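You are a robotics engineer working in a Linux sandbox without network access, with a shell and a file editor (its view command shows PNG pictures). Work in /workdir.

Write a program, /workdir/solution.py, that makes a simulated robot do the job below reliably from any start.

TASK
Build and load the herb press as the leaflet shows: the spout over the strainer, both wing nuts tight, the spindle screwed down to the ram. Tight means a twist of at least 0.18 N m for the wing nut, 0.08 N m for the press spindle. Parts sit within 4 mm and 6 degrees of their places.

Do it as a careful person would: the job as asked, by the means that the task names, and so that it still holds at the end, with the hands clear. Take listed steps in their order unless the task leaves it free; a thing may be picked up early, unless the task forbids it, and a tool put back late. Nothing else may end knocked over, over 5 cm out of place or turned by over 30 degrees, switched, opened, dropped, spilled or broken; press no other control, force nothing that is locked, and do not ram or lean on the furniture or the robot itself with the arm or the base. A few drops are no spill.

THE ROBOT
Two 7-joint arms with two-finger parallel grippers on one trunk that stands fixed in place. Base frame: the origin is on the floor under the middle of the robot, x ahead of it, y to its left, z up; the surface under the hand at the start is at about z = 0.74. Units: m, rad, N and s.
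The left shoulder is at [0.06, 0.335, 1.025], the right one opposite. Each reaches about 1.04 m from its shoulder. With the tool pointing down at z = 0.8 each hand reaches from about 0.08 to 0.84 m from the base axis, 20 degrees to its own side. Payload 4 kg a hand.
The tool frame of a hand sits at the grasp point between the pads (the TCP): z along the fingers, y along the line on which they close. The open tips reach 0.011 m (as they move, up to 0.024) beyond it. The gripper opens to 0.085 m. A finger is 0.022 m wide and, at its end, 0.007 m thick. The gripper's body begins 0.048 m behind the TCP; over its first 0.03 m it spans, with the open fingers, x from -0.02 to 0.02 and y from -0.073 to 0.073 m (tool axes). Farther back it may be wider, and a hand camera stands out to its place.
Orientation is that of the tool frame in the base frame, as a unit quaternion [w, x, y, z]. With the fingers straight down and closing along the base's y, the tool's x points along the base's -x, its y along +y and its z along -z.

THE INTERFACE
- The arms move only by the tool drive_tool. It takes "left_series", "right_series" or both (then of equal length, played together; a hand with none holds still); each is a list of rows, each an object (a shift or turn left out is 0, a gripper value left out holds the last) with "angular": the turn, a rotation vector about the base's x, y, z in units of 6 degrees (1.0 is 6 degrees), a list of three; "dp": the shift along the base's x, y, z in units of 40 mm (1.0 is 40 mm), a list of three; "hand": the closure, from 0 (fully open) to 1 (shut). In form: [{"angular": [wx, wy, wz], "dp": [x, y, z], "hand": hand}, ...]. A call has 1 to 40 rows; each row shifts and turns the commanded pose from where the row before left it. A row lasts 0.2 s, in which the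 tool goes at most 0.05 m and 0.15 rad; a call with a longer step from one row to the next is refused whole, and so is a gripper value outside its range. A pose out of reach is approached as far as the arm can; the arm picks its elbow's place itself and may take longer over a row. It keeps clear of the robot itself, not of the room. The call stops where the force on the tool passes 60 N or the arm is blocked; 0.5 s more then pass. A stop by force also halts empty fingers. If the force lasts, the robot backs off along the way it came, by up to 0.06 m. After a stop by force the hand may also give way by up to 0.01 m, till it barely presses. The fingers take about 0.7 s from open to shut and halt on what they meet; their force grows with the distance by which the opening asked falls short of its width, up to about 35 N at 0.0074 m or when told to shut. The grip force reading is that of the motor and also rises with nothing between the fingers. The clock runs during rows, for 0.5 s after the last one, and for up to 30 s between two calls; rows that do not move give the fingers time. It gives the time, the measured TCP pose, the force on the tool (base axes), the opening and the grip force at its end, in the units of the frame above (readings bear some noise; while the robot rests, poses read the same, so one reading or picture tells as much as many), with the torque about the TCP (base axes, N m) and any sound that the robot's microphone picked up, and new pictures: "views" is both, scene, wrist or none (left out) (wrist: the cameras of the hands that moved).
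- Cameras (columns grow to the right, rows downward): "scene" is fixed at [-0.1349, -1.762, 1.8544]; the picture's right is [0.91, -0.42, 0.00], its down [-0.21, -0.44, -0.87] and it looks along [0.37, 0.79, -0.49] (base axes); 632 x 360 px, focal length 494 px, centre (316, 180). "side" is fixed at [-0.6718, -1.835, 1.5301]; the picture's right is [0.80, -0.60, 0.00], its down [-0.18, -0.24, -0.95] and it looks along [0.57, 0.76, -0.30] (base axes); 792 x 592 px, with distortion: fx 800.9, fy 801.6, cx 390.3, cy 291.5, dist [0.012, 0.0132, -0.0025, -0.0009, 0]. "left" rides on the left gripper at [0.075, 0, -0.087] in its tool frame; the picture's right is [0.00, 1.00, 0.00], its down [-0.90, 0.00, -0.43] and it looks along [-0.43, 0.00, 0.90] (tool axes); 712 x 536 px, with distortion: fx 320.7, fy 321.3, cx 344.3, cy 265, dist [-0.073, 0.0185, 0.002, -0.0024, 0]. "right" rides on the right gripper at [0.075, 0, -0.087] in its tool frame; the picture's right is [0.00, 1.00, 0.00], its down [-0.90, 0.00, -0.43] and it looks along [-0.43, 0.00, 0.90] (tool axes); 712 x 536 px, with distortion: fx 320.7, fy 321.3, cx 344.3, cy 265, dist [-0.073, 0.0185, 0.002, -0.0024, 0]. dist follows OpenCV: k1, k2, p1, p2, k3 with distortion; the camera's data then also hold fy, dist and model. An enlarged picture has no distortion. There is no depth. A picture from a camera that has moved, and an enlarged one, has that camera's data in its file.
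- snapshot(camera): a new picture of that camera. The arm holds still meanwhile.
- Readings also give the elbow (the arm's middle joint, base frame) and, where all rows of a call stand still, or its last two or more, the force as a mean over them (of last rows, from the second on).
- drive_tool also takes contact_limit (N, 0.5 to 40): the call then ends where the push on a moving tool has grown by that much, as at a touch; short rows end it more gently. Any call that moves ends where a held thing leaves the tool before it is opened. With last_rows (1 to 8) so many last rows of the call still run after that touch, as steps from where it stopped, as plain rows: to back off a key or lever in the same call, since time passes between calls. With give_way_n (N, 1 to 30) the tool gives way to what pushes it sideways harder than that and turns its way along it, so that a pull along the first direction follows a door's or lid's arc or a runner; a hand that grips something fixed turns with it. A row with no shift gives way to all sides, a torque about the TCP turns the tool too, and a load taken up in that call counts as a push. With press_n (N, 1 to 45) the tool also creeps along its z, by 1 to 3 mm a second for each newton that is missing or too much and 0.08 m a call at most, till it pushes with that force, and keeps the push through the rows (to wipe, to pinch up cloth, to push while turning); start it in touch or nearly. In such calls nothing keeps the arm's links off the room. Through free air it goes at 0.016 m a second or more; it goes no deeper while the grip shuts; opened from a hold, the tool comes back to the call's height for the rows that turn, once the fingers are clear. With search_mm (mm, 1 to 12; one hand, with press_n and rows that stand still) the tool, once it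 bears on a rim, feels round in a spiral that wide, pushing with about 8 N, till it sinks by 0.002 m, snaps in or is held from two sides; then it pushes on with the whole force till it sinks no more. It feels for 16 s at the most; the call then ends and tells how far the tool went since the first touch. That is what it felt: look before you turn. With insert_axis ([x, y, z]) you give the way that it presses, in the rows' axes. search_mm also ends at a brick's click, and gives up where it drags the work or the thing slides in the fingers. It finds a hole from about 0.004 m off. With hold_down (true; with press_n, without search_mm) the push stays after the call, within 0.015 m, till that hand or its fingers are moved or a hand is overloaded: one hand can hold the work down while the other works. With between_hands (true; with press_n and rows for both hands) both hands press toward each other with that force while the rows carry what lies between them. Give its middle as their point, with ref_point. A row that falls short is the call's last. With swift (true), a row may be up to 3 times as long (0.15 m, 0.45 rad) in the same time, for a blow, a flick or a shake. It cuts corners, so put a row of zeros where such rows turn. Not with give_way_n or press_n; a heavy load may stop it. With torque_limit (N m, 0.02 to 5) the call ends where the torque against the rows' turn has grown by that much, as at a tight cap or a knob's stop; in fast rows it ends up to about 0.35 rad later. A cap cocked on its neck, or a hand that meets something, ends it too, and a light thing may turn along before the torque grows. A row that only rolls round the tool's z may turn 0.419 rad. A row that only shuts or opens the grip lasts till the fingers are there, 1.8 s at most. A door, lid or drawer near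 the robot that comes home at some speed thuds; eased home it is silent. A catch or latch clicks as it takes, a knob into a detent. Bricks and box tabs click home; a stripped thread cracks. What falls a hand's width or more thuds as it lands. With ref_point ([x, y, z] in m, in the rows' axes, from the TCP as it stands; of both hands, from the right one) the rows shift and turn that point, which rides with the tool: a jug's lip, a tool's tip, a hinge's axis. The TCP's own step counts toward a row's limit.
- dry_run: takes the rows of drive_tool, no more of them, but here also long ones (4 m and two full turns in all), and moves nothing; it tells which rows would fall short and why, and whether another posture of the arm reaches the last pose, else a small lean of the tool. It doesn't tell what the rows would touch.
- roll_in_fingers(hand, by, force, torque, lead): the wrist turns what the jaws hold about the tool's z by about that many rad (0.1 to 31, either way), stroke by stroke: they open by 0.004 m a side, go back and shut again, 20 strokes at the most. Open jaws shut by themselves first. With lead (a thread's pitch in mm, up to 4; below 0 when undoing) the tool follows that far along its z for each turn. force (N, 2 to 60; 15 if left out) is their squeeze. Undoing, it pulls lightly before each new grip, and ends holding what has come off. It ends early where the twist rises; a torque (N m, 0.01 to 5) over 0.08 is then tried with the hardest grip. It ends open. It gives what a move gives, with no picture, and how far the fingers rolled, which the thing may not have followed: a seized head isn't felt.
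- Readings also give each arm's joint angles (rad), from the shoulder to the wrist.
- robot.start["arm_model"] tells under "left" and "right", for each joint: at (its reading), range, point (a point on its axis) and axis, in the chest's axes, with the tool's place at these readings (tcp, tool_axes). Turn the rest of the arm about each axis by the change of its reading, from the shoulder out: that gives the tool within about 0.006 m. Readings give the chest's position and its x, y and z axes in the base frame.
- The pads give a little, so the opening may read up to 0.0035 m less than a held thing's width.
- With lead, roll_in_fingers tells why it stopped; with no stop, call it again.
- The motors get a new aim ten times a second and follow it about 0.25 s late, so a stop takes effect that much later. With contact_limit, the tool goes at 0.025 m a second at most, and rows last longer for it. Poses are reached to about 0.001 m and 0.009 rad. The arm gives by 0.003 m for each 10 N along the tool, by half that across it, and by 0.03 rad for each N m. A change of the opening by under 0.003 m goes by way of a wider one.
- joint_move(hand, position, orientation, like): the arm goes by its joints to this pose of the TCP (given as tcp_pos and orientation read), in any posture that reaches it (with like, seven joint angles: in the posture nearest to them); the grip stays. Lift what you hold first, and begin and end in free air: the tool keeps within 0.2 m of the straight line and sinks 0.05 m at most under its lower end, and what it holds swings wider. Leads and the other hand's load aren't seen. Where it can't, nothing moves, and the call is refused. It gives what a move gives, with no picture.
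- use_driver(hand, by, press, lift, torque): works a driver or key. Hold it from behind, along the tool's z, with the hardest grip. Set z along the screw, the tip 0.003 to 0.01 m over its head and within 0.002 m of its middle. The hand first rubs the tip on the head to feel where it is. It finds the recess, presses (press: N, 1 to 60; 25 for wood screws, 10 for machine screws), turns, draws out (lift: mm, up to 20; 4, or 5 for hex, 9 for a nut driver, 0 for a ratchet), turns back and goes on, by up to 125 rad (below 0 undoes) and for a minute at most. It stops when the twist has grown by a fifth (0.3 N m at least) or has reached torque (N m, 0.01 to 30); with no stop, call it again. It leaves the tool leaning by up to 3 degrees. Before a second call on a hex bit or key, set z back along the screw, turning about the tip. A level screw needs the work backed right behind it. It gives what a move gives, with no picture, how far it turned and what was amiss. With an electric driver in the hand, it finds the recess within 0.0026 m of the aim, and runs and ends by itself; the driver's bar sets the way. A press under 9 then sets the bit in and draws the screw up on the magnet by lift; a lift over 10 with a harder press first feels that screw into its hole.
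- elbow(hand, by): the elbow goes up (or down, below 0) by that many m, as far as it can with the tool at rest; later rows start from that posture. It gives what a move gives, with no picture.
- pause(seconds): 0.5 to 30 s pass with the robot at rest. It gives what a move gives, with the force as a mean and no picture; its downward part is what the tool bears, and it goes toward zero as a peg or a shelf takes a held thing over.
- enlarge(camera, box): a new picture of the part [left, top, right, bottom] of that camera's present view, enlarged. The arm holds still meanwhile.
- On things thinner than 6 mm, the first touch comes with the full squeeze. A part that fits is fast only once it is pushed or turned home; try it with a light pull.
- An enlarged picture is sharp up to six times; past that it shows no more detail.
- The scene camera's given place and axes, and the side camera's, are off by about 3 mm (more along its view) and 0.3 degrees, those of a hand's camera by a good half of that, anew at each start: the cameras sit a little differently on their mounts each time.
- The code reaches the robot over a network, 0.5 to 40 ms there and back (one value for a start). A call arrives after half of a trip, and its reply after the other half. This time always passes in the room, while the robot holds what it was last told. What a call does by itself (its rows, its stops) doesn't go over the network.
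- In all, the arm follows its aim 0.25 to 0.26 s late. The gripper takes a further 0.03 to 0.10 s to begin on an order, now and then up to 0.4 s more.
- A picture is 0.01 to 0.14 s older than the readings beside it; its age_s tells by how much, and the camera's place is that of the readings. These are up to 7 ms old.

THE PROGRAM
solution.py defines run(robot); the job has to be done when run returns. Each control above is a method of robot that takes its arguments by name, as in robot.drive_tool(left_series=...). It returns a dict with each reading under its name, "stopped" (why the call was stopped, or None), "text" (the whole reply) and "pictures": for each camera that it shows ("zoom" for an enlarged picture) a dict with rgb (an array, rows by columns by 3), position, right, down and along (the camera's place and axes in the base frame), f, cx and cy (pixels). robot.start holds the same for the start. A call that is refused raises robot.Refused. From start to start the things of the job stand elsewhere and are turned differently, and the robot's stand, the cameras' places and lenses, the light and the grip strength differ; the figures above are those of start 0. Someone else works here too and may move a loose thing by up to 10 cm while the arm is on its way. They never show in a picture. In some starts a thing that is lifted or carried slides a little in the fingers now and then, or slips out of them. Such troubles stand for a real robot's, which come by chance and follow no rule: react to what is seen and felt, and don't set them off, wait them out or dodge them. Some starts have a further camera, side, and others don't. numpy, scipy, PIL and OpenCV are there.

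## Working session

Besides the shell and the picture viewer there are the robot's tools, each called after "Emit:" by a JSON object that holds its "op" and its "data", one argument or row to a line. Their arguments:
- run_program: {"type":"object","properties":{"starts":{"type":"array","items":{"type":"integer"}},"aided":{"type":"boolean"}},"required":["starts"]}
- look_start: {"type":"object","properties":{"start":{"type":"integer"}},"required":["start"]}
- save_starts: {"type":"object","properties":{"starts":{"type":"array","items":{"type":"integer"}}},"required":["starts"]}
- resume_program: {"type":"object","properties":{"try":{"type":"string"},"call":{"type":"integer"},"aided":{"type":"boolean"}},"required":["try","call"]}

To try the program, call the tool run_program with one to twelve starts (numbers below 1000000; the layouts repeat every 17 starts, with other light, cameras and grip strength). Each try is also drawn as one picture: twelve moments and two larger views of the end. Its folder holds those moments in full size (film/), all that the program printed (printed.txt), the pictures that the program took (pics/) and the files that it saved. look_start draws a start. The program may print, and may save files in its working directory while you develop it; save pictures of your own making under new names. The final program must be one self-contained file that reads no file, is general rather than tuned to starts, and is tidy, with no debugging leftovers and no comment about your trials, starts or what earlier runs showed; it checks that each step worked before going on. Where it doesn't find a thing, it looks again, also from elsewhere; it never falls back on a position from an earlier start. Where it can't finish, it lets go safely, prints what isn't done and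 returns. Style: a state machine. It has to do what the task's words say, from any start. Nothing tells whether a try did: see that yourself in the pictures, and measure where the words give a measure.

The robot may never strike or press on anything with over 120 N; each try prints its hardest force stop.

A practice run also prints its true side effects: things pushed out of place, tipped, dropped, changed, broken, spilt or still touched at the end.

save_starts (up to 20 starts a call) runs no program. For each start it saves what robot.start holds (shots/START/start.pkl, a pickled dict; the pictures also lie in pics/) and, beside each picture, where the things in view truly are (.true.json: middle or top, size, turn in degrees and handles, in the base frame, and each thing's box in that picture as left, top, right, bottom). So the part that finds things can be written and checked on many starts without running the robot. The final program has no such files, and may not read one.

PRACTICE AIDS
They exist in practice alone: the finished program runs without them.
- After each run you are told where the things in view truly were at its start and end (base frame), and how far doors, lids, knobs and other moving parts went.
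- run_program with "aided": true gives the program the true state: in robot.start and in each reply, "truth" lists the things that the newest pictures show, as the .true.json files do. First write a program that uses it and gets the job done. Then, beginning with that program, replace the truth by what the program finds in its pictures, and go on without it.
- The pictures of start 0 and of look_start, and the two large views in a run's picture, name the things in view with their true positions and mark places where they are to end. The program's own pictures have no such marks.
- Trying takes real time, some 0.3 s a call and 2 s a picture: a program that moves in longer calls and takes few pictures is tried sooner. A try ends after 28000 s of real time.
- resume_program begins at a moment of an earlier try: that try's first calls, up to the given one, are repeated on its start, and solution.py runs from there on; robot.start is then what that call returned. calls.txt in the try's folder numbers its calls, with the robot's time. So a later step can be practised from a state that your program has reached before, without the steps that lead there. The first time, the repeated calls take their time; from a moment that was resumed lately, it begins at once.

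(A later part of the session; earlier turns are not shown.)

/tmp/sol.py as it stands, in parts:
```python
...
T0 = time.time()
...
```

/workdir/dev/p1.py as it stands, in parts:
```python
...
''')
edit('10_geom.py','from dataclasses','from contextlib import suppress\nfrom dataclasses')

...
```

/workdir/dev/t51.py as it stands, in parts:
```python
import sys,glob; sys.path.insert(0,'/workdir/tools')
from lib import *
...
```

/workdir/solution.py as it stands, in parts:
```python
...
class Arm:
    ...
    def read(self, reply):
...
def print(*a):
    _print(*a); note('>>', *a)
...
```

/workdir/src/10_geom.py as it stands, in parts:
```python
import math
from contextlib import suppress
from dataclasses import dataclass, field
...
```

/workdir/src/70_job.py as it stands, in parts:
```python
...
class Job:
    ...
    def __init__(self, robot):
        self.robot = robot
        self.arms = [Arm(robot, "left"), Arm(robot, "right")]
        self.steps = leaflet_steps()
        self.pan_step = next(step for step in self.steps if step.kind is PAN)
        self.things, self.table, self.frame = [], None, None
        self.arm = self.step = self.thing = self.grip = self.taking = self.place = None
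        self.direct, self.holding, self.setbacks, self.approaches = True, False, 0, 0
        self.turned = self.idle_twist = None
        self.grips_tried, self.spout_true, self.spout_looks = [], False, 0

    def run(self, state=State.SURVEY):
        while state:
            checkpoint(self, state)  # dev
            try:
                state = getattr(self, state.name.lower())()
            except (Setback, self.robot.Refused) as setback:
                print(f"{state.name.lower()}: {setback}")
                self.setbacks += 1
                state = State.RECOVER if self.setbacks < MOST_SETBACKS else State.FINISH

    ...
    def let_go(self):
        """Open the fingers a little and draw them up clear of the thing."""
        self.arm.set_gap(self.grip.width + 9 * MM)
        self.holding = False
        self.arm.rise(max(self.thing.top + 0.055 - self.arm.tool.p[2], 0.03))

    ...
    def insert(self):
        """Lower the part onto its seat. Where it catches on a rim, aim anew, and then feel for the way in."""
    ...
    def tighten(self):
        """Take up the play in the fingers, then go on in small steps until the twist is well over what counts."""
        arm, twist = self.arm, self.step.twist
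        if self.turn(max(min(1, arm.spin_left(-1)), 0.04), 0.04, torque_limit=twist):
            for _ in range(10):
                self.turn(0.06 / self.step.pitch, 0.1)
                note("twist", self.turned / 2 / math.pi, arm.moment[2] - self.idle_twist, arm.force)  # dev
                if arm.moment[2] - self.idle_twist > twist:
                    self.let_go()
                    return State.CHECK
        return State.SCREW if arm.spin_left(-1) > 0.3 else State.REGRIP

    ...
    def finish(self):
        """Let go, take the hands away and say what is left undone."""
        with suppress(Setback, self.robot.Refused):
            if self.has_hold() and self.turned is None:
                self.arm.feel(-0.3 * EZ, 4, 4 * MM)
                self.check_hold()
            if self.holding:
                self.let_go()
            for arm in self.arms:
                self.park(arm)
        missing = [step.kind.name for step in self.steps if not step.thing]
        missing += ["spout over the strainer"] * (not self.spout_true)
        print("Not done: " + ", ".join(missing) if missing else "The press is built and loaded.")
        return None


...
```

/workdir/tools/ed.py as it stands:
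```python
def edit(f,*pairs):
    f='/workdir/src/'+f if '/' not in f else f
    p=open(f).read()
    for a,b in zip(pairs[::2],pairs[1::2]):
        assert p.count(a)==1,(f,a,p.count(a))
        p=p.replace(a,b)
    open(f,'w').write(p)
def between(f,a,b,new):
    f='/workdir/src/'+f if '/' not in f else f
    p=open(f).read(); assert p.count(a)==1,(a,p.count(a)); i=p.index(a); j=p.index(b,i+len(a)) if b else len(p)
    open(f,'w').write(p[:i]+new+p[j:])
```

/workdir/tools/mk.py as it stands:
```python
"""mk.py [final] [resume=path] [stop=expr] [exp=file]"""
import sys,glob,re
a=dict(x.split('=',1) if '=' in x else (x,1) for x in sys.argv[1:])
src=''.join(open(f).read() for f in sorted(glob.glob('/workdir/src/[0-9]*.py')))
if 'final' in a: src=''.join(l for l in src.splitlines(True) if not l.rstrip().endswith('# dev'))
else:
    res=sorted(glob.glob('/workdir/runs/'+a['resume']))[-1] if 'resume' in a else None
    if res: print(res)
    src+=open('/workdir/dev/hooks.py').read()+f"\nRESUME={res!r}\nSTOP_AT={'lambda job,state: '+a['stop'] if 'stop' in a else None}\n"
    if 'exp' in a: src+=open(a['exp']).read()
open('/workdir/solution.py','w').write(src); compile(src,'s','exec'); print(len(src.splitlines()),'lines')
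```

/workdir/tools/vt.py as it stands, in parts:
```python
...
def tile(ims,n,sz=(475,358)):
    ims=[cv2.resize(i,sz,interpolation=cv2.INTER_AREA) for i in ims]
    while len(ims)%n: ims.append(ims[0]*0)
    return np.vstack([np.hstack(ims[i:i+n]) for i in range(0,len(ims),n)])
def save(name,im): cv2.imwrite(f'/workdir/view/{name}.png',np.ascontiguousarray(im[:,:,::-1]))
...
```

```bash
cd /workdir; python - <<'EOF'
import sys; sys.path.insert(0,'/workdir/tools')
from ed import *
edit('10_geom.py','import math\nfrom contextlib','''"""Builds and loads the herb press.

The hand cameras find the frame and the parts by fitting models of their edges and colours to the pictures. A state
machine (Job) then takes the leaflet's steps in order: it picks a part, measures it in the fingers, lowers it onto its
seat by touch or screws it down by torque, and checks it in a new picture. A part that has slipped, fallen over or
been moved is looked for again.
"""
import math
from contextlib''')
edit('70_job.py','''        self.robot = robot
        self.arms =''','''        self.robot = robot
        self.troubles = (Setback, robot.Refused, ValueError, cv2.error)
        self.arms =''',
'except (Setback, self.robot.Refused) as setback:','except self.troubles as setback:',
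'with suppress(Setback, self.robot.Refused):','with suppress(*self.troubles):')
EOF
python tools/mk.py final; cp solution.py data/final_v2.py; awk 'length>120{print FILENAME":"FNR": "length}' solution.py; grep -n -i -E 'note\(|show\(|trace\(|checkpoint|open\(|pickle|# dev|start [0-9]|trial ' solution.py; grep -n '#' solution.py | grep -v -- '------' ; python - <<'EOF'
import ast,builtins,symtable
src=open('/workdir/solution.py').read()
ns={}; exec(compile(src,'s','exec'),ns)
def walk(t):
    for s in t.get_symbols():
        if s.is_global() and s.is_referenced() and s.get_name() not in ns and not hasattr(builtins,s.get_name()): print('undefined',s.get_name(),t.get_name())
    for c in t.get_children(): walk(c)
walk(symtable.symtable(src,'s','exec'))
import re
attrs_load={n.attr for n in ast.walk(ast.parse(src)) if isinstance(n,ast.Attribute)}
print('force' in attrs_load,'reply' in attrs_load)
EOF
```

```text
2171 lines
523:# Mean and spread of log(red / green), log(blue / green) and log(green), counted from the table's wood.
1141:    # What the arm can do
1199:    # Moving
1381:# Where the jaws can close on a part that has fallen over: its width there, the middle, and the line of the jaws.
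1395:# For screwing: how much wider the fingers open between strokes, the height of their tips, and the most that the hand
1396:# may lean as it starts the thread.
1579:# Where the hands stand to look over the table: x, the lean outward in degrees, and y of the left and the right hand.
1583:# Parts of a hand camera's picture that leave out the gripper's body.
1613:    # What is known about the table
1733:    # Moving about
1799:    # Planning
1864:    # The states
undefined self top
False False
```

Emit:
{"op": "run_program", "data": {
  "starts": [100,101,102,103]
}}

```text
start 100: the program ran to its end; ended at 772 s after 406 calls; force stops 0; side effects: none; picture: runs/042_start100/film.png
truly, at the start (base frame, m): press frame middle [0.575, -0.105, 0.833], turned -90.0 degrees; oil cup middle [0.41, 0.016, 0.755], turned 27.0 degrees; brass strainer middle [0.436, 0.267, 0.754], turned 11.0 degrees; drip pan middle [0.563, 0.238, 0.757], turned -172.0 degrees; drain disc middle [0.718, 0.043, 0.745], turned 93.0 degrees; herb bag middle [0.452, 0.378, 0.752], turned 100.0 degrees; stave basket middle [0.75, -0.104, 0.767], turned 61.0 degrees; press ram middle [0.538, -0.26, 0.761], turned 169.0 degrees; press beam middle [0.524, -0.503, 0.767], turned 8.0 degrees; brass collar middle [0.77, -0.216, 0.744], turned -130.0 degrees; brass collar middle [0.601, -0.437, 0.749], turned -48.0 degrees; wing nut middle [0.364, -0.373, 0.75], turned 60.0 degrees; wing nut middle [0.426, -0.255, 0.75], turned 1.0 degrees; press spindle middle [0.638, -0.347, 0.784], turned -111.0 degrees; cream parts tray middle [0.545, -0.415, 0.76], turned -90.0 degrees; teal parts tray middle [0.521, 0.228, 0.746], turned -93.0 degrees
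truly, at the end (base frame, m): press frame middle [0.575, -0.105, 0.833], turned -90.0 degrees; oil cup middle [0.52, -0.105, 0.767], turned 42.0 degrees; brass strainer middle [0.521, -0.105, 0.783], turned -28.0 degrees; drip pan middle [0.59, -0.104, 0.81], turned -89.0 degrees; drain disc middle [0.603, -0.104, 0.813], turned 79.0 degrees; herb bag middle [0.604, -0.104, 0.831], turned 40.0 degrees; stave basket middle [0.603, -0.105, 0.835], turned 106.0 degrees; press ram middle [0.603, -0.105, 0.865], turned 169.0 degrees; press beam middle [0.603, -0.106, 0.903], turned 90.0 degrees; brass collar middle [0.603, -0.025, 0.913], turned -130.0 degrees; brass collar middle [0.604, -0.185, 0.913], turned -48.0 degrees; wing nut middle [0.603, -0.025, 0.928], turned -170.0 degrees; wing nut middle [0.603, -0.185, 0.928], turned 165.0 degrees; press spindle middle [0.603, -0.106, 0.926], turned 75.0 degrees; cream parts tray middle [0.545, -0.415, 0.76], turned -90.0 degrees; green face cloth middle [0.73, -0.625, 0.771]
the oil cup is in place
the strainer is in place
the drip pan is in place
the drain disc is in place
the herb bag is in place
the stave basket is in place
the ram is in place
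the beam is in place
the collar is in place
the collar is in place
the wing nut is in place
the wing nut is in place
the spindle is in place
The press is built and loaded.

start 101: the program ran to its end; ended at 988 s after 469 calls; force stops 0; side effects: none; picture: runs/042_start101/film.png
truly, at the start (base frame, m): press frame middle [0.578, 0.055, 0.833], turned -2.0 degrees; oil cup middle [0.313, 0.132, 0.755], turned 108.0 degrees; brass strainer middle [0.418, 0.511, 0.749], turned -18.0 degrees; drip pan middle [0.497, 0.28, 0.757], turned 0.0 degrees; drain disc middle [0.404, 0.13, 0.745], turned 139.0 degrees; herb bag middle [0.697, 0.236, 0.752], turned 82.0 degrees; stave basket middle [0.348, -0.106, 0.767], turned 93.0 degrees; press ram middle [0.578, -0.178, 0.766], turned 168.0 degrees; press beam middle [0.431, -0.378, 0.765], turned 27.0 degrees; brass collar middle [0.452, -0.259, 0.749], turned -85.0 degrees; brass collar middle [0.71, -0.188, 0.744], turned 165.0 degrees; wing nut middle [0.537, -0.085, 0.75], turned -116.0 degrees; wing nut middle [0.368, -0.014, 0.75], turned -119.0 degrees; press spindle middle [0.451, -0.134, 0.779], turned -17.0 degrees; cream parts tray middle [0.495, -0.265, 0.76], turned -90.0 degrees; teal parts tray middle [0.495, 0.355, 0.746], turned -90.0 degrees
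truly, at the end (base frame, m): press frame middle [0.578, 0.055, 0.833], turned -2.0 degrees; oil cup middle [0.576, 0.0, 0.767], turned 46.0 degrees; brass strainer middle [0.576, -0.001, 0.783], turned -20.0 degrees; drip pan middle [0.577, 0.07, 0.81], turned -2.0 degrees; drain disc middle [0.578, 0.083, 0.813], turned 133.0 degrees; herb bag middle [0.577, 0.084, 0.831], turned 80.0 degrees; stave basket middle [0.578, 0.083, 0.835], turned 87.0 degrees; press ram middle [0.578, 0.083, 0.865], turned 167.0 degrees; press beam middle [0.579, 0.083, 0.903], turned 178.0 degrees; brass collar middle [0.499, 0.085, 0.913], turned -86.0 degrees; brass collar middle [0.659, 0.08, 0.913], turned 103.0 degrees; wing nut middle [0.659, 0.08, 0.928], turned 94.0 degrees; wing nut middle [0.499, 0.086, 0.928], turned 77.0 degrees; press spindle middle [0.579, 0.083, 0.926], turned -167.0 degrees; teal parts tray middle [0.495, 0.355, 0.746], turned -90.0 degrees; green face cloth middle [0.68, -0.475, 0.771]
the oil cup is in place
the strainer is in place
the drip pan is in place
the drain disc is in place
the herb bag is in place
carry: the left arm was stopped: stopped in row 7 (left hand): the held thing left the tool; the commanded pose is now the measured one
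the stave basket is in place
the ram is in place
the beam is in place
the collar is in place
the collar is in place
the wing nut is in place
the wing nut is in place
the spindle is in place
The press is built and loaded.

start 102: the program ran to its end; ended at 986 s after 483 calls; force stops 0; side effects: none; picture: runs/042_start102/film.png
truly, at the start (base frame, m): press frame middle [0.586, -0.058, 0.833], turned -91.0 degrees; oil cup middle [0.436, 0.11, 0.755], turned 43.0 degrees; brass strainer middle [0.652, 0.179, 0.754], turned -75.0 degrees; drip pan middle [0.607, 0.312, 0.757], turned -75.0 degrees; drain disc middle [0.556, 0.105, 0.745], turned -118.0 degrees; herb bag middle [0.407, -0.028, 0.752], turned -29.0 degrees; stave basket middle [0.776, 0.021, 0.767], turned 66.0 degrees; press ram middle [0.729, -0.233, 0.761], turned -94.0 degrees; press beam middle [0.607, -0.364, 0.761], turned -88.0 degrees; brass collar middle [0.635, -0.418, 0.749], turned -167.0 degrees; brass collar middle [0.408, -0.118, 0.744], turned -99.0 degrees; wing nut middle [0.45, -0.194, 0.75], turned -126.0 degrees; wing nut middle [0.61, -0.227, 0.752], turned -58.0 degrees; press spindle middle [0.571, -0.551, 0.779], turned -100.0 degrees; cream parts tray middle [0.545, -0.365, 0.76], turned -90.0 degrees; teal parts tray middle [0.545, 0.275, 0.746], turned -90.0 degrees
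truly, at the end (base frame, m): press frame middle [0.586, -0.058, 0.833], turned -91.0 degrees; oil cup middle [0.531, -0.058, 0.767], turned 103.0 degrees; brass strainer middle [0.531, -0.058, 0.783], turned -115.0 degrees; drip pan middle [0.602, -0.058, 0.81], turned -89.0 degrees; drain disc middle [0.614, -0.058, 0.813], turned -133.0 degrees; herb bag middle [0.613, -0.058, 0.831], turned -29.0 degrees; stave basket middle [0.613, -0.058, 0.835], turned -11.0 degrees; press ram middle [0.613, -0.059, 0.865], turned -95.0 degrees; press beam middle [0.614, -0.059, 0.903], turned -91.0 degrees; brass collar middle [0.615, 0.021, 0.913], turned -118.0 degrees; brass collar middle [0.612, -0.139, 0.913], turned -99.0 degrees; wing nut middle [0.613, -0.138, 0.928], turned -14.0 degrees; wing nut middle [0.615, 0.022, 0.928], turned 91.0 degrees; press spindle middle [0.614, -0.059, 0.926], turned -1.0 degrees; cream parts tray middle [0.545, -0.365, 0.76], turned -90.0 degrees; teal parts tray middle [0.545, 0.275, 0.746], turned -90.0 degrees
truly, parts that move: white mailer left front ear turns from 90 (shut) to 0 (open) degrees: -0 at the start, -0 to -0 on the way, -0 at the end; white mailer front wall turns from 90 (shut) to 0 (open) degrees: 0 at the start, 0 to 0 on the way, 0 at the end; white mailer right front ear turns from 90 (shut) to 0 (open) degrees: -0 at the start, -0 to -0 on the way, -0 at the end; white mailer left outer wall turns from 90 (shut) to 0 (open) degrees: -0 at the start, -0 to -0 on the way, -0 at the end; white mailer right inner wall turns from 90 (shut) to 0 (open) degrees: 0 at the start, 0 to 0 on the way, 0 at the end
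the oil cup is in place
the strainer is in place
the drip pan is in place
the drain disc is in place
the herb bag is in place
the stave basket is in place
the ram is in place
grasp: the fingers met something on their way down to the beam
carry: the right arm was stopped: stopped in row 11 (right hand): the held thing left the tool; the commanded pose is now the measured one
the beam is in place
the collar is in place
the collar is in place
the wing nut is in place
the wing nut is in place
the spindle is in place
The press is built and loaded.

start 103: the program ran to its end; ended at 813 s after 446 calls; force stops 0; side effects: none; picture: runs/042_start103/film.png
truly, at the start (base frame, m): press frame middle [0.424, -0.017, 0.833], turned -12.0 degrees; oil cup middle [0.632, 0.14, 0.755], turned 171.0 degrees; brass strainer middle [0.739, 0.205, 0.749], turned 59.0 degrees; drip pan middle [0.505, 0.348, 0.757], turned 14.0 degrees; drain disc middle [0.4, 0.169, 0.745], turned 114.0 degrees; herb bag middle [0.529, 0.556, 0.752], turned 92.0 degrees; stave basket middle [0.604, -0.238, 0.772], turned 165.0 degrees; press ram middle [0.47, -0.18, 0.766], turned -79.0 degrees; press beam middle [0.495, -0.345, 0.767], turned 0.0 degrees; brass collar middle [0.643, 0.05, 0.744], turned -168.0 degrees; brass collar middle [0.62, -0.105, 0.744], turned -47.0 degrees; wing nut middle [0.603, -0.009, 0.75], turned -39.0 degrees; wing nut middle [0.448, -0.299, 0.755], turned 18.0 degrees; press spindle middle [0.51, -0.452, 0.779], turned -95.0 degrees; cream parts tray middle [0.495, -0.265, 0.76], turned -90.0 degrees; teal parts tray middle [0.495, 0.355, 0.746], turned -90.0 degrees
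truly, at the end (base frame, m): press frame middle [0.424, -0.017, 0.833], turned -12.0 degrees; oil cup middle [0.412, -0.071, 0.767], turned 175.0 degrees; brass strainer middle [0.412, -0.072, 0.783], turned 61.0 degrees; drip pan middle [0.427, -0.002, 0.81], turned -13.0 degrees; drain disc middle [0.43, 0.011, 0.813], turned 116.0 degrees; herb bag middle [0.432, 0.011, 0.831], turned 81.0 degrees; stave basket middle [0.431, 0.01, 0.835], turned 94.0 degrees; press ram middle [0.43, 0.009, 0.865], turned -77.0 degrees; press beam middle [0.429, 0.01, 0.903], turned -12.0 degrees; brass collar middle [0.351, 0.027, 0.913], turned -164.0 degrees; brass collar middle [0.508, -0.007, 0.913], turned -44.0 degrees; wing nut middle [0.508, -0.006, 0.928], turned -175.0 degrees; wing nut middle [0.352, 0.027, 0.928], turned -143.0 degrees; press spindle middle [0.429, 0.01, 0.926], turned 95.0 degrees; teal parts tray middle [0.495, 0.355, 0.746], turned -90.0 degrees; green face cloth middle [0.679, -0.475, 0.771]
the oil cup is in place
the strainer is in place
the drip pan is in place
the drain disc is in place
the herb bag is in place
the stave basket is in place
the ram is in place
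the beam is in place
the collar is in place
the collar is in place
the wing nut is in place
the wing nut is in place
the spindle is in place
The press is built and loaded.
```

```bash
cd /workdir; ls runs/042_start100; tail -12 runs/042_start100/calls.txt | cut -c1-330
```

```text
calls.txt
film
film.png
pics
printed.txt
solution.py
395 748.6 s drive_tool
396 753.3 s drive_tool
397 754.4 s drive_tool
398 755.7 s drive_tool
399 760.0 s drive_tool
400 762.5 s drive_tool
401 763.4 s drive_tool
402 764.3 s drive_tool
403 765.2 s drive_tool
404 766.7 s drive_tool
405 766.7 s enlarge
406 771.9 s drive_tool
```

View /workdir/runs/042_start102/film.png

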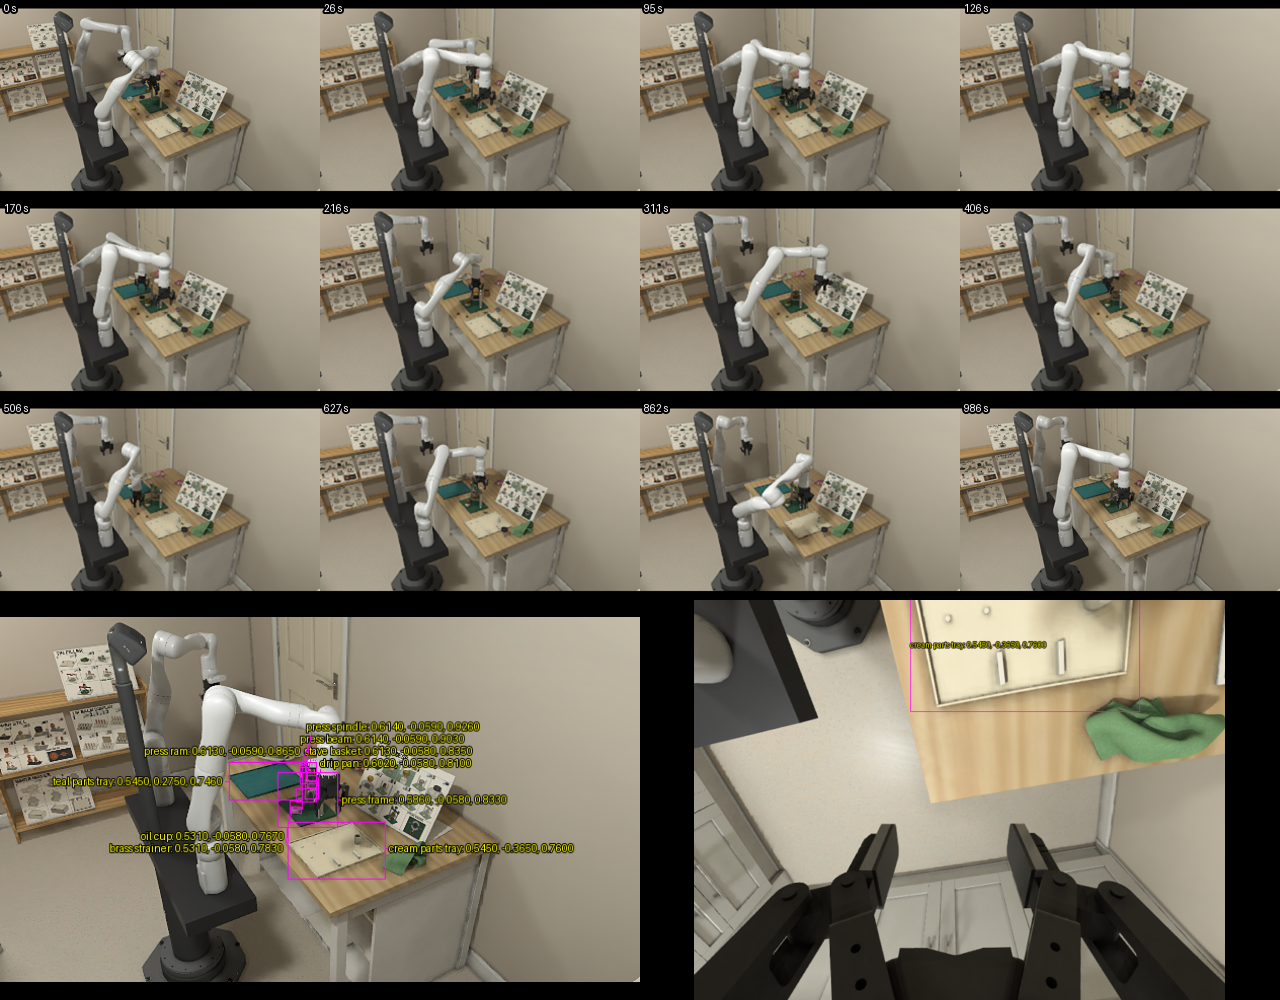

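```bash
cd /workdir; awk '$2>270 && $2<420 && $4=="enlarge"{printf "%s@%s ",$1,$2}' runs/042_start102/calls.txt; ls runs/042_start102/pics | head -6; ls runs/042_start102/pics | wc -l
```

```text
163@276.5 165@279.6 167@287.5 168@287.6 170@293.3 175@302.4 177@308.6 179@311.1 181@317.3 183@340.7 185@348.3 186@348.4 188@354.1 196@367.4 198@373.6 200@377.2 202@383.4 204@406.4 206@412.6 207@412.7 209@416.4 000_left.json
000_left.png
000_right.json
000_right.png
000_scene.json
000_scene.png
284
```

```bash
cd /workdir; cat > tools/zs.py <<'EOF'
"""zs.py RUN T0 T1 [cols] [w]: the enlarged pictures of a run between two times"""
import sys,glob,cv2,os
sys.path.insert(0,'/workdir/tools')
from vt import *
d=glob.glob('/workdir/runs/'+sys.argv[1])[-1]; t0,t1=map(float,sys.argv[2:4]); n=int(sys.argv[4]) if len(sys.argv)>4 else 5; w=int(sys.argv[5]) if len(sys.argv)>5 else 300
calls=[l.split() for l in open(d+'/calls.txt') if l.split()[-1]=='enlarge']; fs=sorted(glob.glob(d+'/pics/*_zoom.png')); assert len(calls)==len(fs),(len(calls),len(fs))
ims=[]
for c,f in zip(calls,fs):
    if t0<=float(c[1])<=t1:
        im=cv2.resize(cv2.imread(f)[:,:,::-1],(w,w*3//4),interpolation=cv2.INTER_AREA).copy(); cv2.putText(im,c[0]+' @'+c[1],(3,14),0,0.5,(255,0,255),1); ims.append(im)
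save('sheet',tile(ims[:30],n,(w,w*3//4))); print(len(ims))
EOF
python tools/zs.py 042_start102 285 415 6 260
```

```text
18
```

View /workdir/view/sheet.png

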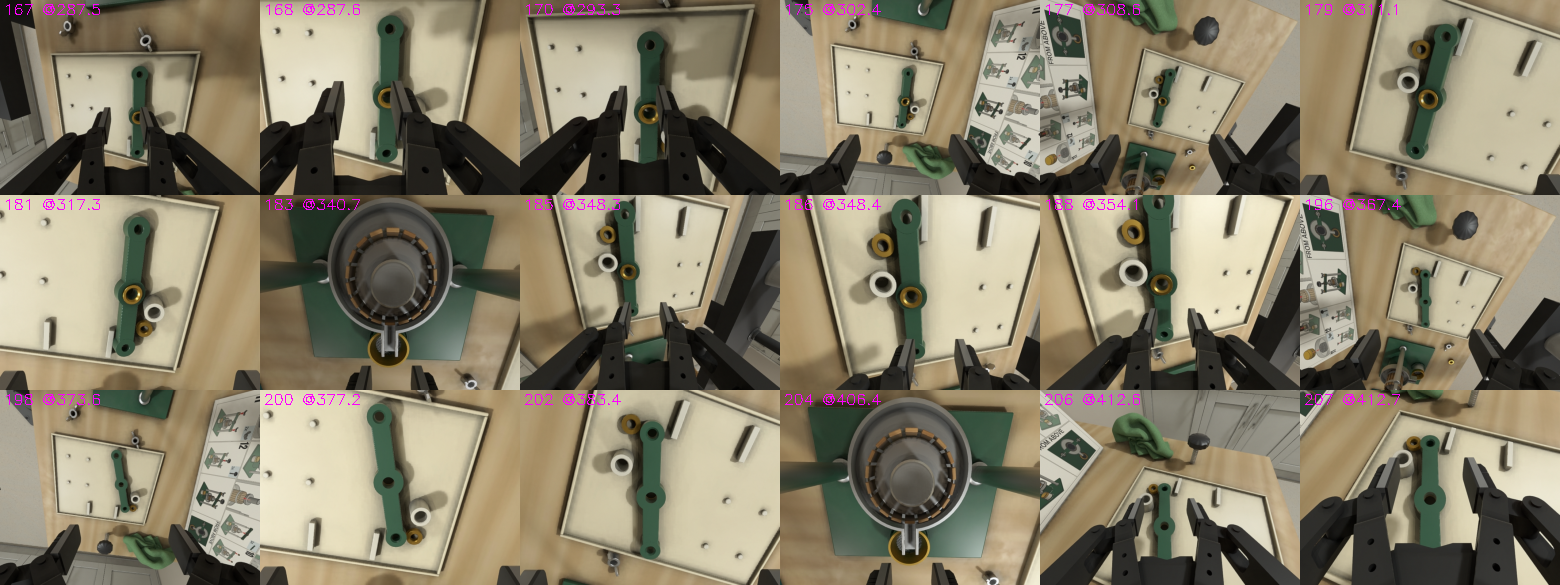

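```bash
cd /workdir; python tools/zs.py 042_start102 413 520 6 260
```

```text
20
```

View /workdir/view/sheet.png

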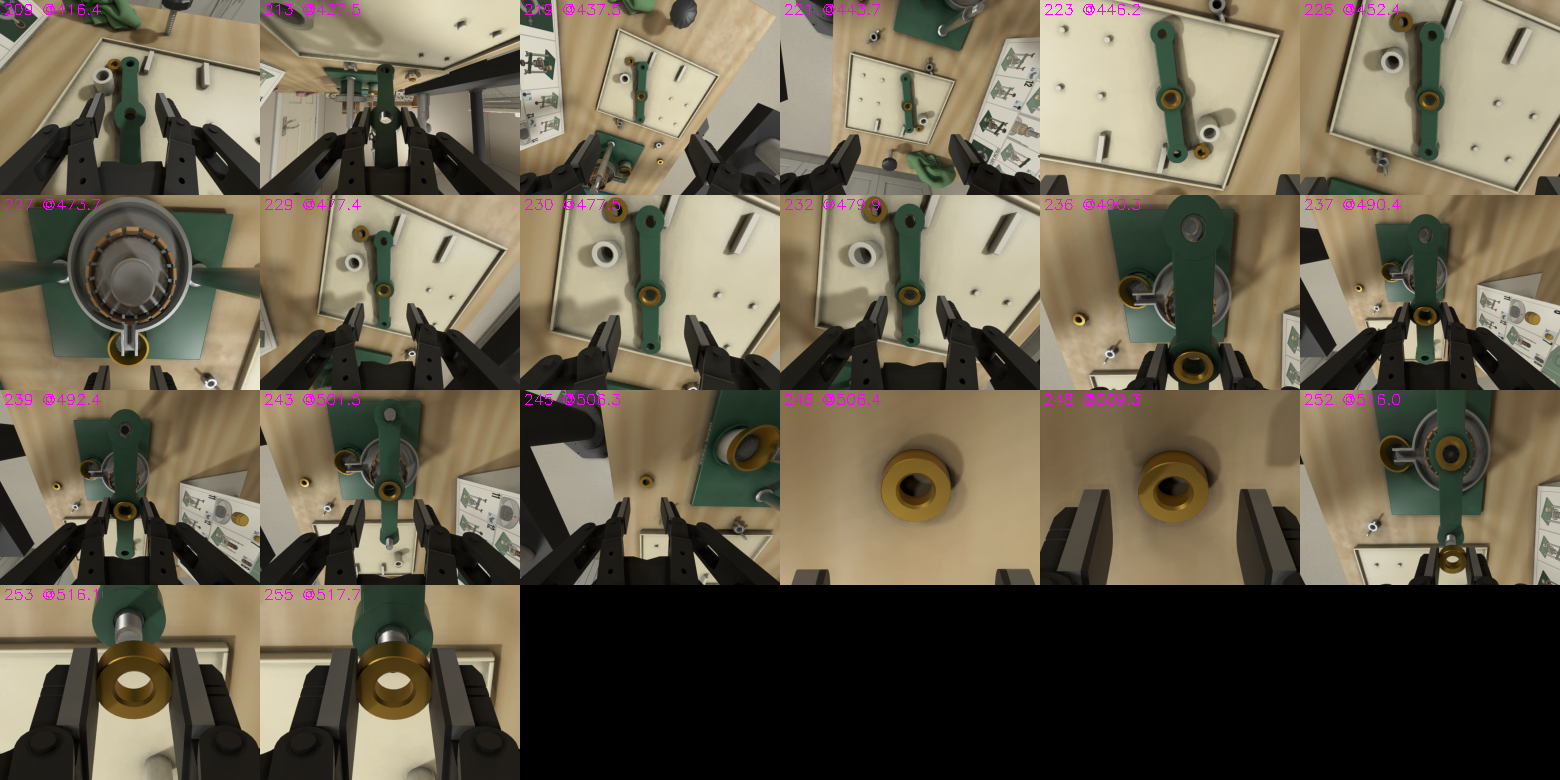

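```bash
cd /workdir; python - <<'EOF'
import sys; sys.path.insert(0,'/workdir/tools')
from ed import *
edit('70_job.py','''                if arm.moment[2] - self.idle_twist > twist:
                    self.let_go()
''','''                reached = arm.moment[2] - self.idle_twist
                if reached > twist:
                    print(f"the {self.step.kind.name} is tight at {reached:.2f} N m")
                    self.let_go()
''')
EOF
python tools/mk.py final; cp solution.py data/final_v3.py; diff data/final_v2.py solution.py
```

```text
2173 lines
2078c2078,2080
<                 if arm.moment[2] - self.idle_twist > twist:
---
>                 reached = arm.moment[2] - self.idle_twist
>                 if reached > twist:
>                     print(f"the {self.step.kind.name} is tight at {reached:.2f} N m")
```

Emit:
{"op": "run_program", "data": {
  "starts": [104,105,106,107]
}}

```text
start 104: the program ran to its end; ended at 835 s after 457 calls; force stops 0; side effects: none; picture: runs/043_start104/film.png
truly, at the start (base frame, m): press frame middle [0.566, 0.053, 0.833], turned 143.0 degrees; oil cup middle [0.349, -0.002, 0.755], turned 174.0 degrees; brass strainer middle [0.36, 0.161, 0.749], turned -47.0 degrees; drip pan middle [0.489, 0.303, 0.757], turned -53.0 degrees; drain disc middle [0.414, 0.531, 0.745], turned -105.0 degrees; herb bag middle [0.388, 0.435, 0.757], turned -17.0 degrees; stave basket middle [0.366, -0.085, 0.767], turned 147.0 degrees; press ram middle [0.582, -0.203, 0.766], turned -121.0 degrees; press beam middle [0.459, -0.432, 0.75], turned -176.0 degrees; brass collar middle [0.37, 0.055, 0.744], turned -12.0 degrees; brass collar middle [0.689, -0.123, 0.744], turned -124.0 degrees; wing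 nut middle [0.423, -0.239, 0.755], turned 159.0 degrees; wing nut middle [0.31, -0.259, 0.75], turned 85.0 degrees; press spindle middle [0.47, -0.324, 0.784], turned 88.0 degrees; teal parts tray middle [0.493, 0.346, 0.746], turned -88.0 degrees; cream parts tray middle [0.495, -0.265, 0.76], turned -90.0 degrees
truly, at the end (base frame, m): press frame middle [0.566, 0.053, 0.833], turned 143.0 degrees; oil cup middle [0.599, 0.097, 0.767], turned 137.0 degrees; brass strainer middle [0.599, 0.096, 0.783], turned -38.0 degrees; drip pan middle [0.557, 0.042, 0.81], turned 143.0 degrees; drain disc middle [0.549, 0.031, 0.813], turned -70.0 degrees; herb bag middle [0.549, 0.03, 0.831], turned 17.0 degrees; stave basket middle [0.549, 0.03, 0.835], turned 145.0 degrees; press ram middle [0.549, 0.03, 0.865], turned -128.0 degrees; press beam middle [0.548, 0.031, 0.903], turned 143.0 degrees; brass collar middle [0.484, 0.078, 0.913], turned -20.0 degrees; brass collar middle [0.613, -0.017, 0.913], turned -116.0 degrees; wing nut middle [0.485, 0.078, 0.928], turned -170.0 degrees; wing nut middle [0.613, -0.017, 0.928], turned -79.0 degrees; press spindle middle [0.548, 0.031, 0.926], turned -157.0 degrees; teal parts tray middle [0.493, 0.346, 0.746], turned -88.0 degrees; green face cloth middle [0.68, -0.475, 0.771]
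the oil cup is in place
the strainer is in place
the drip pan is in place
the drain disc is in place
the herb bag is in place
the stave basket is in place
the ram is in place
the beam is in place
the collar is in place
the collar is in place
the wing nut is tight at 0.38 N m
the wing nut is in place
the wing nut is tight at 0.39 N m
the wing nut is in place
the spindle is tight at 0.51 N m
the spindle is in place
The press is built and loaded.

start 105: the program ran to its end; ended at 801 s after 429 calls; force stops 0; side effects: none; picture: runs/043_start105/film.png
truly, at the start (base frame, m): press frame middle [0.638, -0.112, 0.833], turned 112.0 degrees; oil cup middle [0.441, 0.214, 0.76], turned 131.0 degrees; brass strainer middle [0.416, 0.036, 0.749], turned 149.0 degrees; drip pan middle [0.625, 0.273, 0.757], turned -118.0 degrees; drain disc middle [0.521, 0.145, 0.75], turned -81.0 degrees; herb bag middle [0.481, 0.303, 0.757], turned 35.0 degrees; stave basket middle [0.733, -0.383, 0.767], turned 6.0 degrees; press ram middle [0.635, -0.381, 0.766], turned -119.0 degrees; press beam middle [0.514, -0.603, 0.757], turned -42.0 degrees; brass collar middle [0.387, -0.149, 0.744], turned 75.0 degrees; brass collar middle [0.456, -0.073, 0.744], turned 9.0 degrees; wing nut middle [0.394, -0.46, 0.756], turned -3.0 degrees; wing nut middle [0.47, -0.352, 0.755], turned 92.0 degrees; press spindle middle [0.444, -0.248, 0.779], turned -133.0 degrees; cream parts tray middle [0.522, -0.433, 0.76], turned -88.0 degrees; teal parts tray middle [0.544, 0.224, 0.746], turned -90.0 degrees
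truly, at the end (base frame, m): press frame middle [0.638, -0.112, 0.833], turned 112.0 degrees; oil cup middle [0.689, -0.09, 0.767], turned 169.0 degrees; brass strainer middle [0.69, -0.091, 0.783], turned -129.0 degrees; drip pan middle [0.623, -0.117, 0.81], turned 111.0 degrees; drain disc middle [0.612, -0.122, 0.813], turned -74.0 degrees; herb bag middle [0.611, -0.121, 0.831], turned 116.0 degrees; stave basket middle [0.612, -0.121, 0.835], turned -3.0 degrees; press ram middle [0.612, -0.122, 0.865], turned -112.0 degrees; press beam middle [0.612, -0.121, 0.903], turned -68.0 degrees; brass collar middle [0.642, -0.196, 0.913], turned 82.0 degrees; brass collar middle [0.583, -0.047, 0.913], turned 17.0 degrees; wing nut middle [0.583, -0.048, 0.928], turned 177.0 degrees; wing nut middle [0.642, -0.196, 0.928], turned 174.0 degrees; press spindle middle [0.612, -0.121, 0.926], turned 82.0 degrees; cream parts tray middle [0.522, -0.433, 0.76], turned -88.0 degrees; green face cloth middle [0.73, -0.625, 0.771]
the oil cup is in place
the strainer is in place
the drip pan is in place
the drain disc is in place
the herb bag is in place
the stave basket is in place
the ram is in place
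the beam is in place
the collar is in place
the collar is in place
the wing nut is tight at 0.42 N m
the wing nut is in place
the wing nut is tight at 0.37 N m
the wing nut is in place
the spindle is tight at 0.21 N m
the spindle is in place
The press is built and loaded.

start 106: the program ran to its end; ended at 735 s after 396 calls; force stops 0; side effects: none; picture: runs/043_start106/film.png
truly, at the start (base frame, m): press frame middle [0.538, 0.025, 0.833], turned 87.0 degrees; oil cup middle [0.416, 0.294, 0.76], turned 175.0 degrees; brass strainer middle [0.37, -0.065, 0.749], turned -2.0 degrees; drip pan middle [0.608, 0.316, 0.758], turned 11.0 degrees; drain disc middle [0.406, 0.385, 0.75], turned -33.0 degrees; herb bag middle [0.389, 0.059, 0.752], turned 117.0 degrees; stave basket middle [0.687, -0.282, 0.767], turned 39.0 degrees; press ram middle [0.679, -0.166, 0.761], turned -117.0 degrees; press beam middle [0.476, -0.225, 0.76], turned 77.0 degrees; brass collar middle [0.492, -0.414, 0.749], turned 59.0 degrees; brass collar middle [0.378, -0.379, 0.749], turned -14.0 degrees; wing nut middle [0.363, -0.123, 0.75], turned 17.0 degrees; wing nut middle [0.525, -0.474, 0.75], turned 14.0 degrees; press spindle middle [0.571, -0.234, 0.784], turned 41.0 degrees; cream parts tray middle [0.495, -0.315, 0.76], turned -90.0 degrees; green face cloth middle [0.68, -0.525, 0.771]
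truly, at the end (base frame, m): press frame middle [0.538, 0.025, 0.833], turned 87.0 degrees; oil cup middle [0.593, 0.022, 0.767], turned -144.0 degrees; brass strainer middle [0.593, 0.023, 0.783], turned -5.0 degrees; drip pan middle [0.524, 0.026, 0.81], turned 87.0 degrees; drain disc middle [0.511, 0.027, 0.813], turned -36.0 degrees; herb bag middle [0.511, 0.026, 0.831], turned 114.0 degrees; stave basket middle [0.511, 0.026, 0.835], turned -10.0 degrees; press ram middle [0.511, 0.026, 0.865], turned -120.0 degrees; press beam middle [0.511, 0.026, 0.903], turned 86.0 degrees; brass collar middle [0.515, 0.107, 0.913], turned 56.0 degrees; brass collar middle [0.505, -0.053, 0.913], turned -17.0 degrees; wing nut middle [0.506, -0.053, 0.928], turned 178.0 degrees; wing nut middle [0.515, 0.107, 0.928], turned 180.0 degrees; press spindle middle [0.511, 0.026, 0.926], turned -93.0 degrees; cream parts tray middle [0.495, -0.315, 0.76], turned -90.0 degrees; green face cloth middle [0.68, -0.525, 0.771]
the oil cup is in place
the strainer is in place
the drip pan is in place
the drain disc is in place
the herb bag is in place
the stave basket is in place
the ram is in place
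the beam is in place
the collar is in place
the collar is in place
the wing nut is tight at 0.47 N m
the wing nut is in place
the wing nut is tight at 0.39 N m
the wing nut is in place
the spindle is tight at 0.25 N m
the spindle is in place
The press is built and loaded.

start 107: the program ran to its end; ended at 1815 s after 812 calls; force stops 0; side effects: none; picture: runs/043_start107/film.png
truly, at the start (base frame, m): press frame middle [0.577, 0.033, 0.833], turned 80.0 degrees; oil cup middle [0.594, 0.254, 0.76], turned 43.0 degrees; brass strainer middle [0.823, 0.029, 0.749], turned 20.0 degrees; drip pan middle [0.66, 0.381, 0.757], turned 78.0 degrees; drain disc middle [0.541, 0.363, 0.75], turned -86.0 degrees; herb bag middle [0.762, 0.139, 0.752], turned -5.0 degrees; stave basket middle [0.754, -0.148, 0.767], turned 118.0 degrees; press ram middle [0.493, -0.146, 0.761], turned -169.0 degrees; press beam middle [0.615, -0.472, 0.758], turned 132.0 degrees; brass collar middle [0.668, -0.122, 0.744], turned -54.0 degrees; brass collar middle [0.565, -0.277, 0.749], turned -47.0 degrees; wing nut middle [0.785, -0.03, 0.75], turned 5.0 degrees; wing nut middle [0.565, -0.137, 0.75], turned -116.0 degrees; press spindle middle [0.839, -0.209, 0.779], turned 91.0 degrees; teal parts tray middle [0.64, 0.315, 0.746], turned -86.0 degrees; cream parts tray middle [0.645, -0.315, 0.76], turned -90.0 degrees
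truly, at the end (base frame, m): press frame middle [0.577, 0.033, 0.833], turned 80.0 degrees; oil cup middle [0.632, 0.024, 0.767], turned 109.0 degrees; brass strainer middle [0.632, 0.024, 0.783], turned 25.0 degrees; drip pan middle [0.563, 0.036, 0.81], turned 80.0 degrees; drain disc middle [0.55, 0.039, 0.813], turned -95.0 degrees; herb bag middle [0.549, 0.039, 0.831], turned -45.0 degrees; stave basket middle [0.55, 0.04, 0.835], turned 48.0 degrees; press ram middle [0.55, 0.039, 0.865], turned -160.0 degrees; press beam middle [0.549, 0.037, 0.903], turned -100.0 degrees; brass collar middle [0.535, -0.041, 0.913], turned -49.0 degrees; brass collar middle [0.564, 0.117, 0.913], turned -116.0 degrees; wing nut middle [0.535, -0.041, 0.928], turned -174.0 degrees; wing nut middle [0.564, 0.117, 0.928], turned -95.0 degrees; press spindle middle [0.549, 0.037, 0.926], turned -160.0 degrees; teal parts tray middle [0.64, 0.315, 0.746], turned -86.0 degrees; cream parts tray middle [0.645, -0.315, 0.76], turned -90.0 degrees
carry: the left arm was stopped: stopped in row 7 (left hand): the held thing left the tool; the commanded pose is now the measured one
the oil cup is in place
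the strainer is in place
carry: the left arm was stopped: stopped in row 17 (left hand): the held thing left the tool; the commanded pose is now the measured one
check: the drip pan is not seen in its place
the drip pan is in place
the drain disc is in place
the herb bag is in place
the stave basket is in place
the ram is in place
the beam is in place
the collar is in place
the collar is in place
carry: the right arm was stopped: stopped in row 7 (right hand): the held thing left the tool; the commanded pose is now the measured one
carry: the right arm was stopped: stopped in row 10 (right hand): the held thing left the tool; the commanded pose is now the measured one
the wing nut is tight at 0.40 N m
the wing nut is in place
carry: the left arm was stopped: stopped in row 7 (left hand): the held thing left the tool; the commanded pose is now the measured one
the wing nut is tight at 0.36 N m
the wing nut is in place
the spindle is tight at 0.36 N m
the spindle is in place
The press is built and loaded.
```

```bash
cd /workdir; cmp solution.py data/final_v3.py && echo same; ls runs/043_start107/pics | wc -l; awk '$4=="enlarge"{printf "%d ",$2}' runs/043_start107/calls.txt | cut -c1-1500; python tools/zs.py 043_start107 215 480 6 260
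```

```text
same
510
3 3 7 7 9 10 13 13 20 25 30 41 46 51 74 74 76 89 95 97 103 111 111 113 122 123 124 131 133 134 136 142 142 144 153 157 157 159 169 173 184 190 193 199 214 214 217 225 225 227 235 237 243 243 246 254 254 255 263 267 267 269 277 277 278 284 294 294 297 306 306 308 321 324 324 326 334 334 335 347 350 355 355 357 367 367 369 379 384 384 387 394 394 396 406 410 410 413 421 421 422 430 434 434 437 449 455 457 463 478 486 487 489 510 516 519 525 541 552 553 555 568 568 569 692 697 697 700 711 722 728 730 737 752 760 760 766 775 786 792 795 801 816 822 823 828 838 848 854 856 863 876 887 887 897 906 916 922 924 931 945 951 951 957 965 976 982 984 991 1007 1007 1012 1022 1033 1039 1041 1048 1064 1064 1069 1079 1089 1095 1098 1104 1121 1121 1127 1136 1147 1153 1155 1161 1178 1178 1184 1194 1204 1210 1212 1219 1242 1242 1248 1264 1276 1298 1301 1307 1331 1331 1336 1347 1357 1363 1372 1379 1388 1394 1413 1413 1415 1428 1434 1436 1442 1461 1461 1464 1475 1485 1492 1494 1500 1503 1510 1525 1525 1528 1538 1538 1539 1663 1669 1679 1679 1682 1691 1691 1692 1810 
64
```

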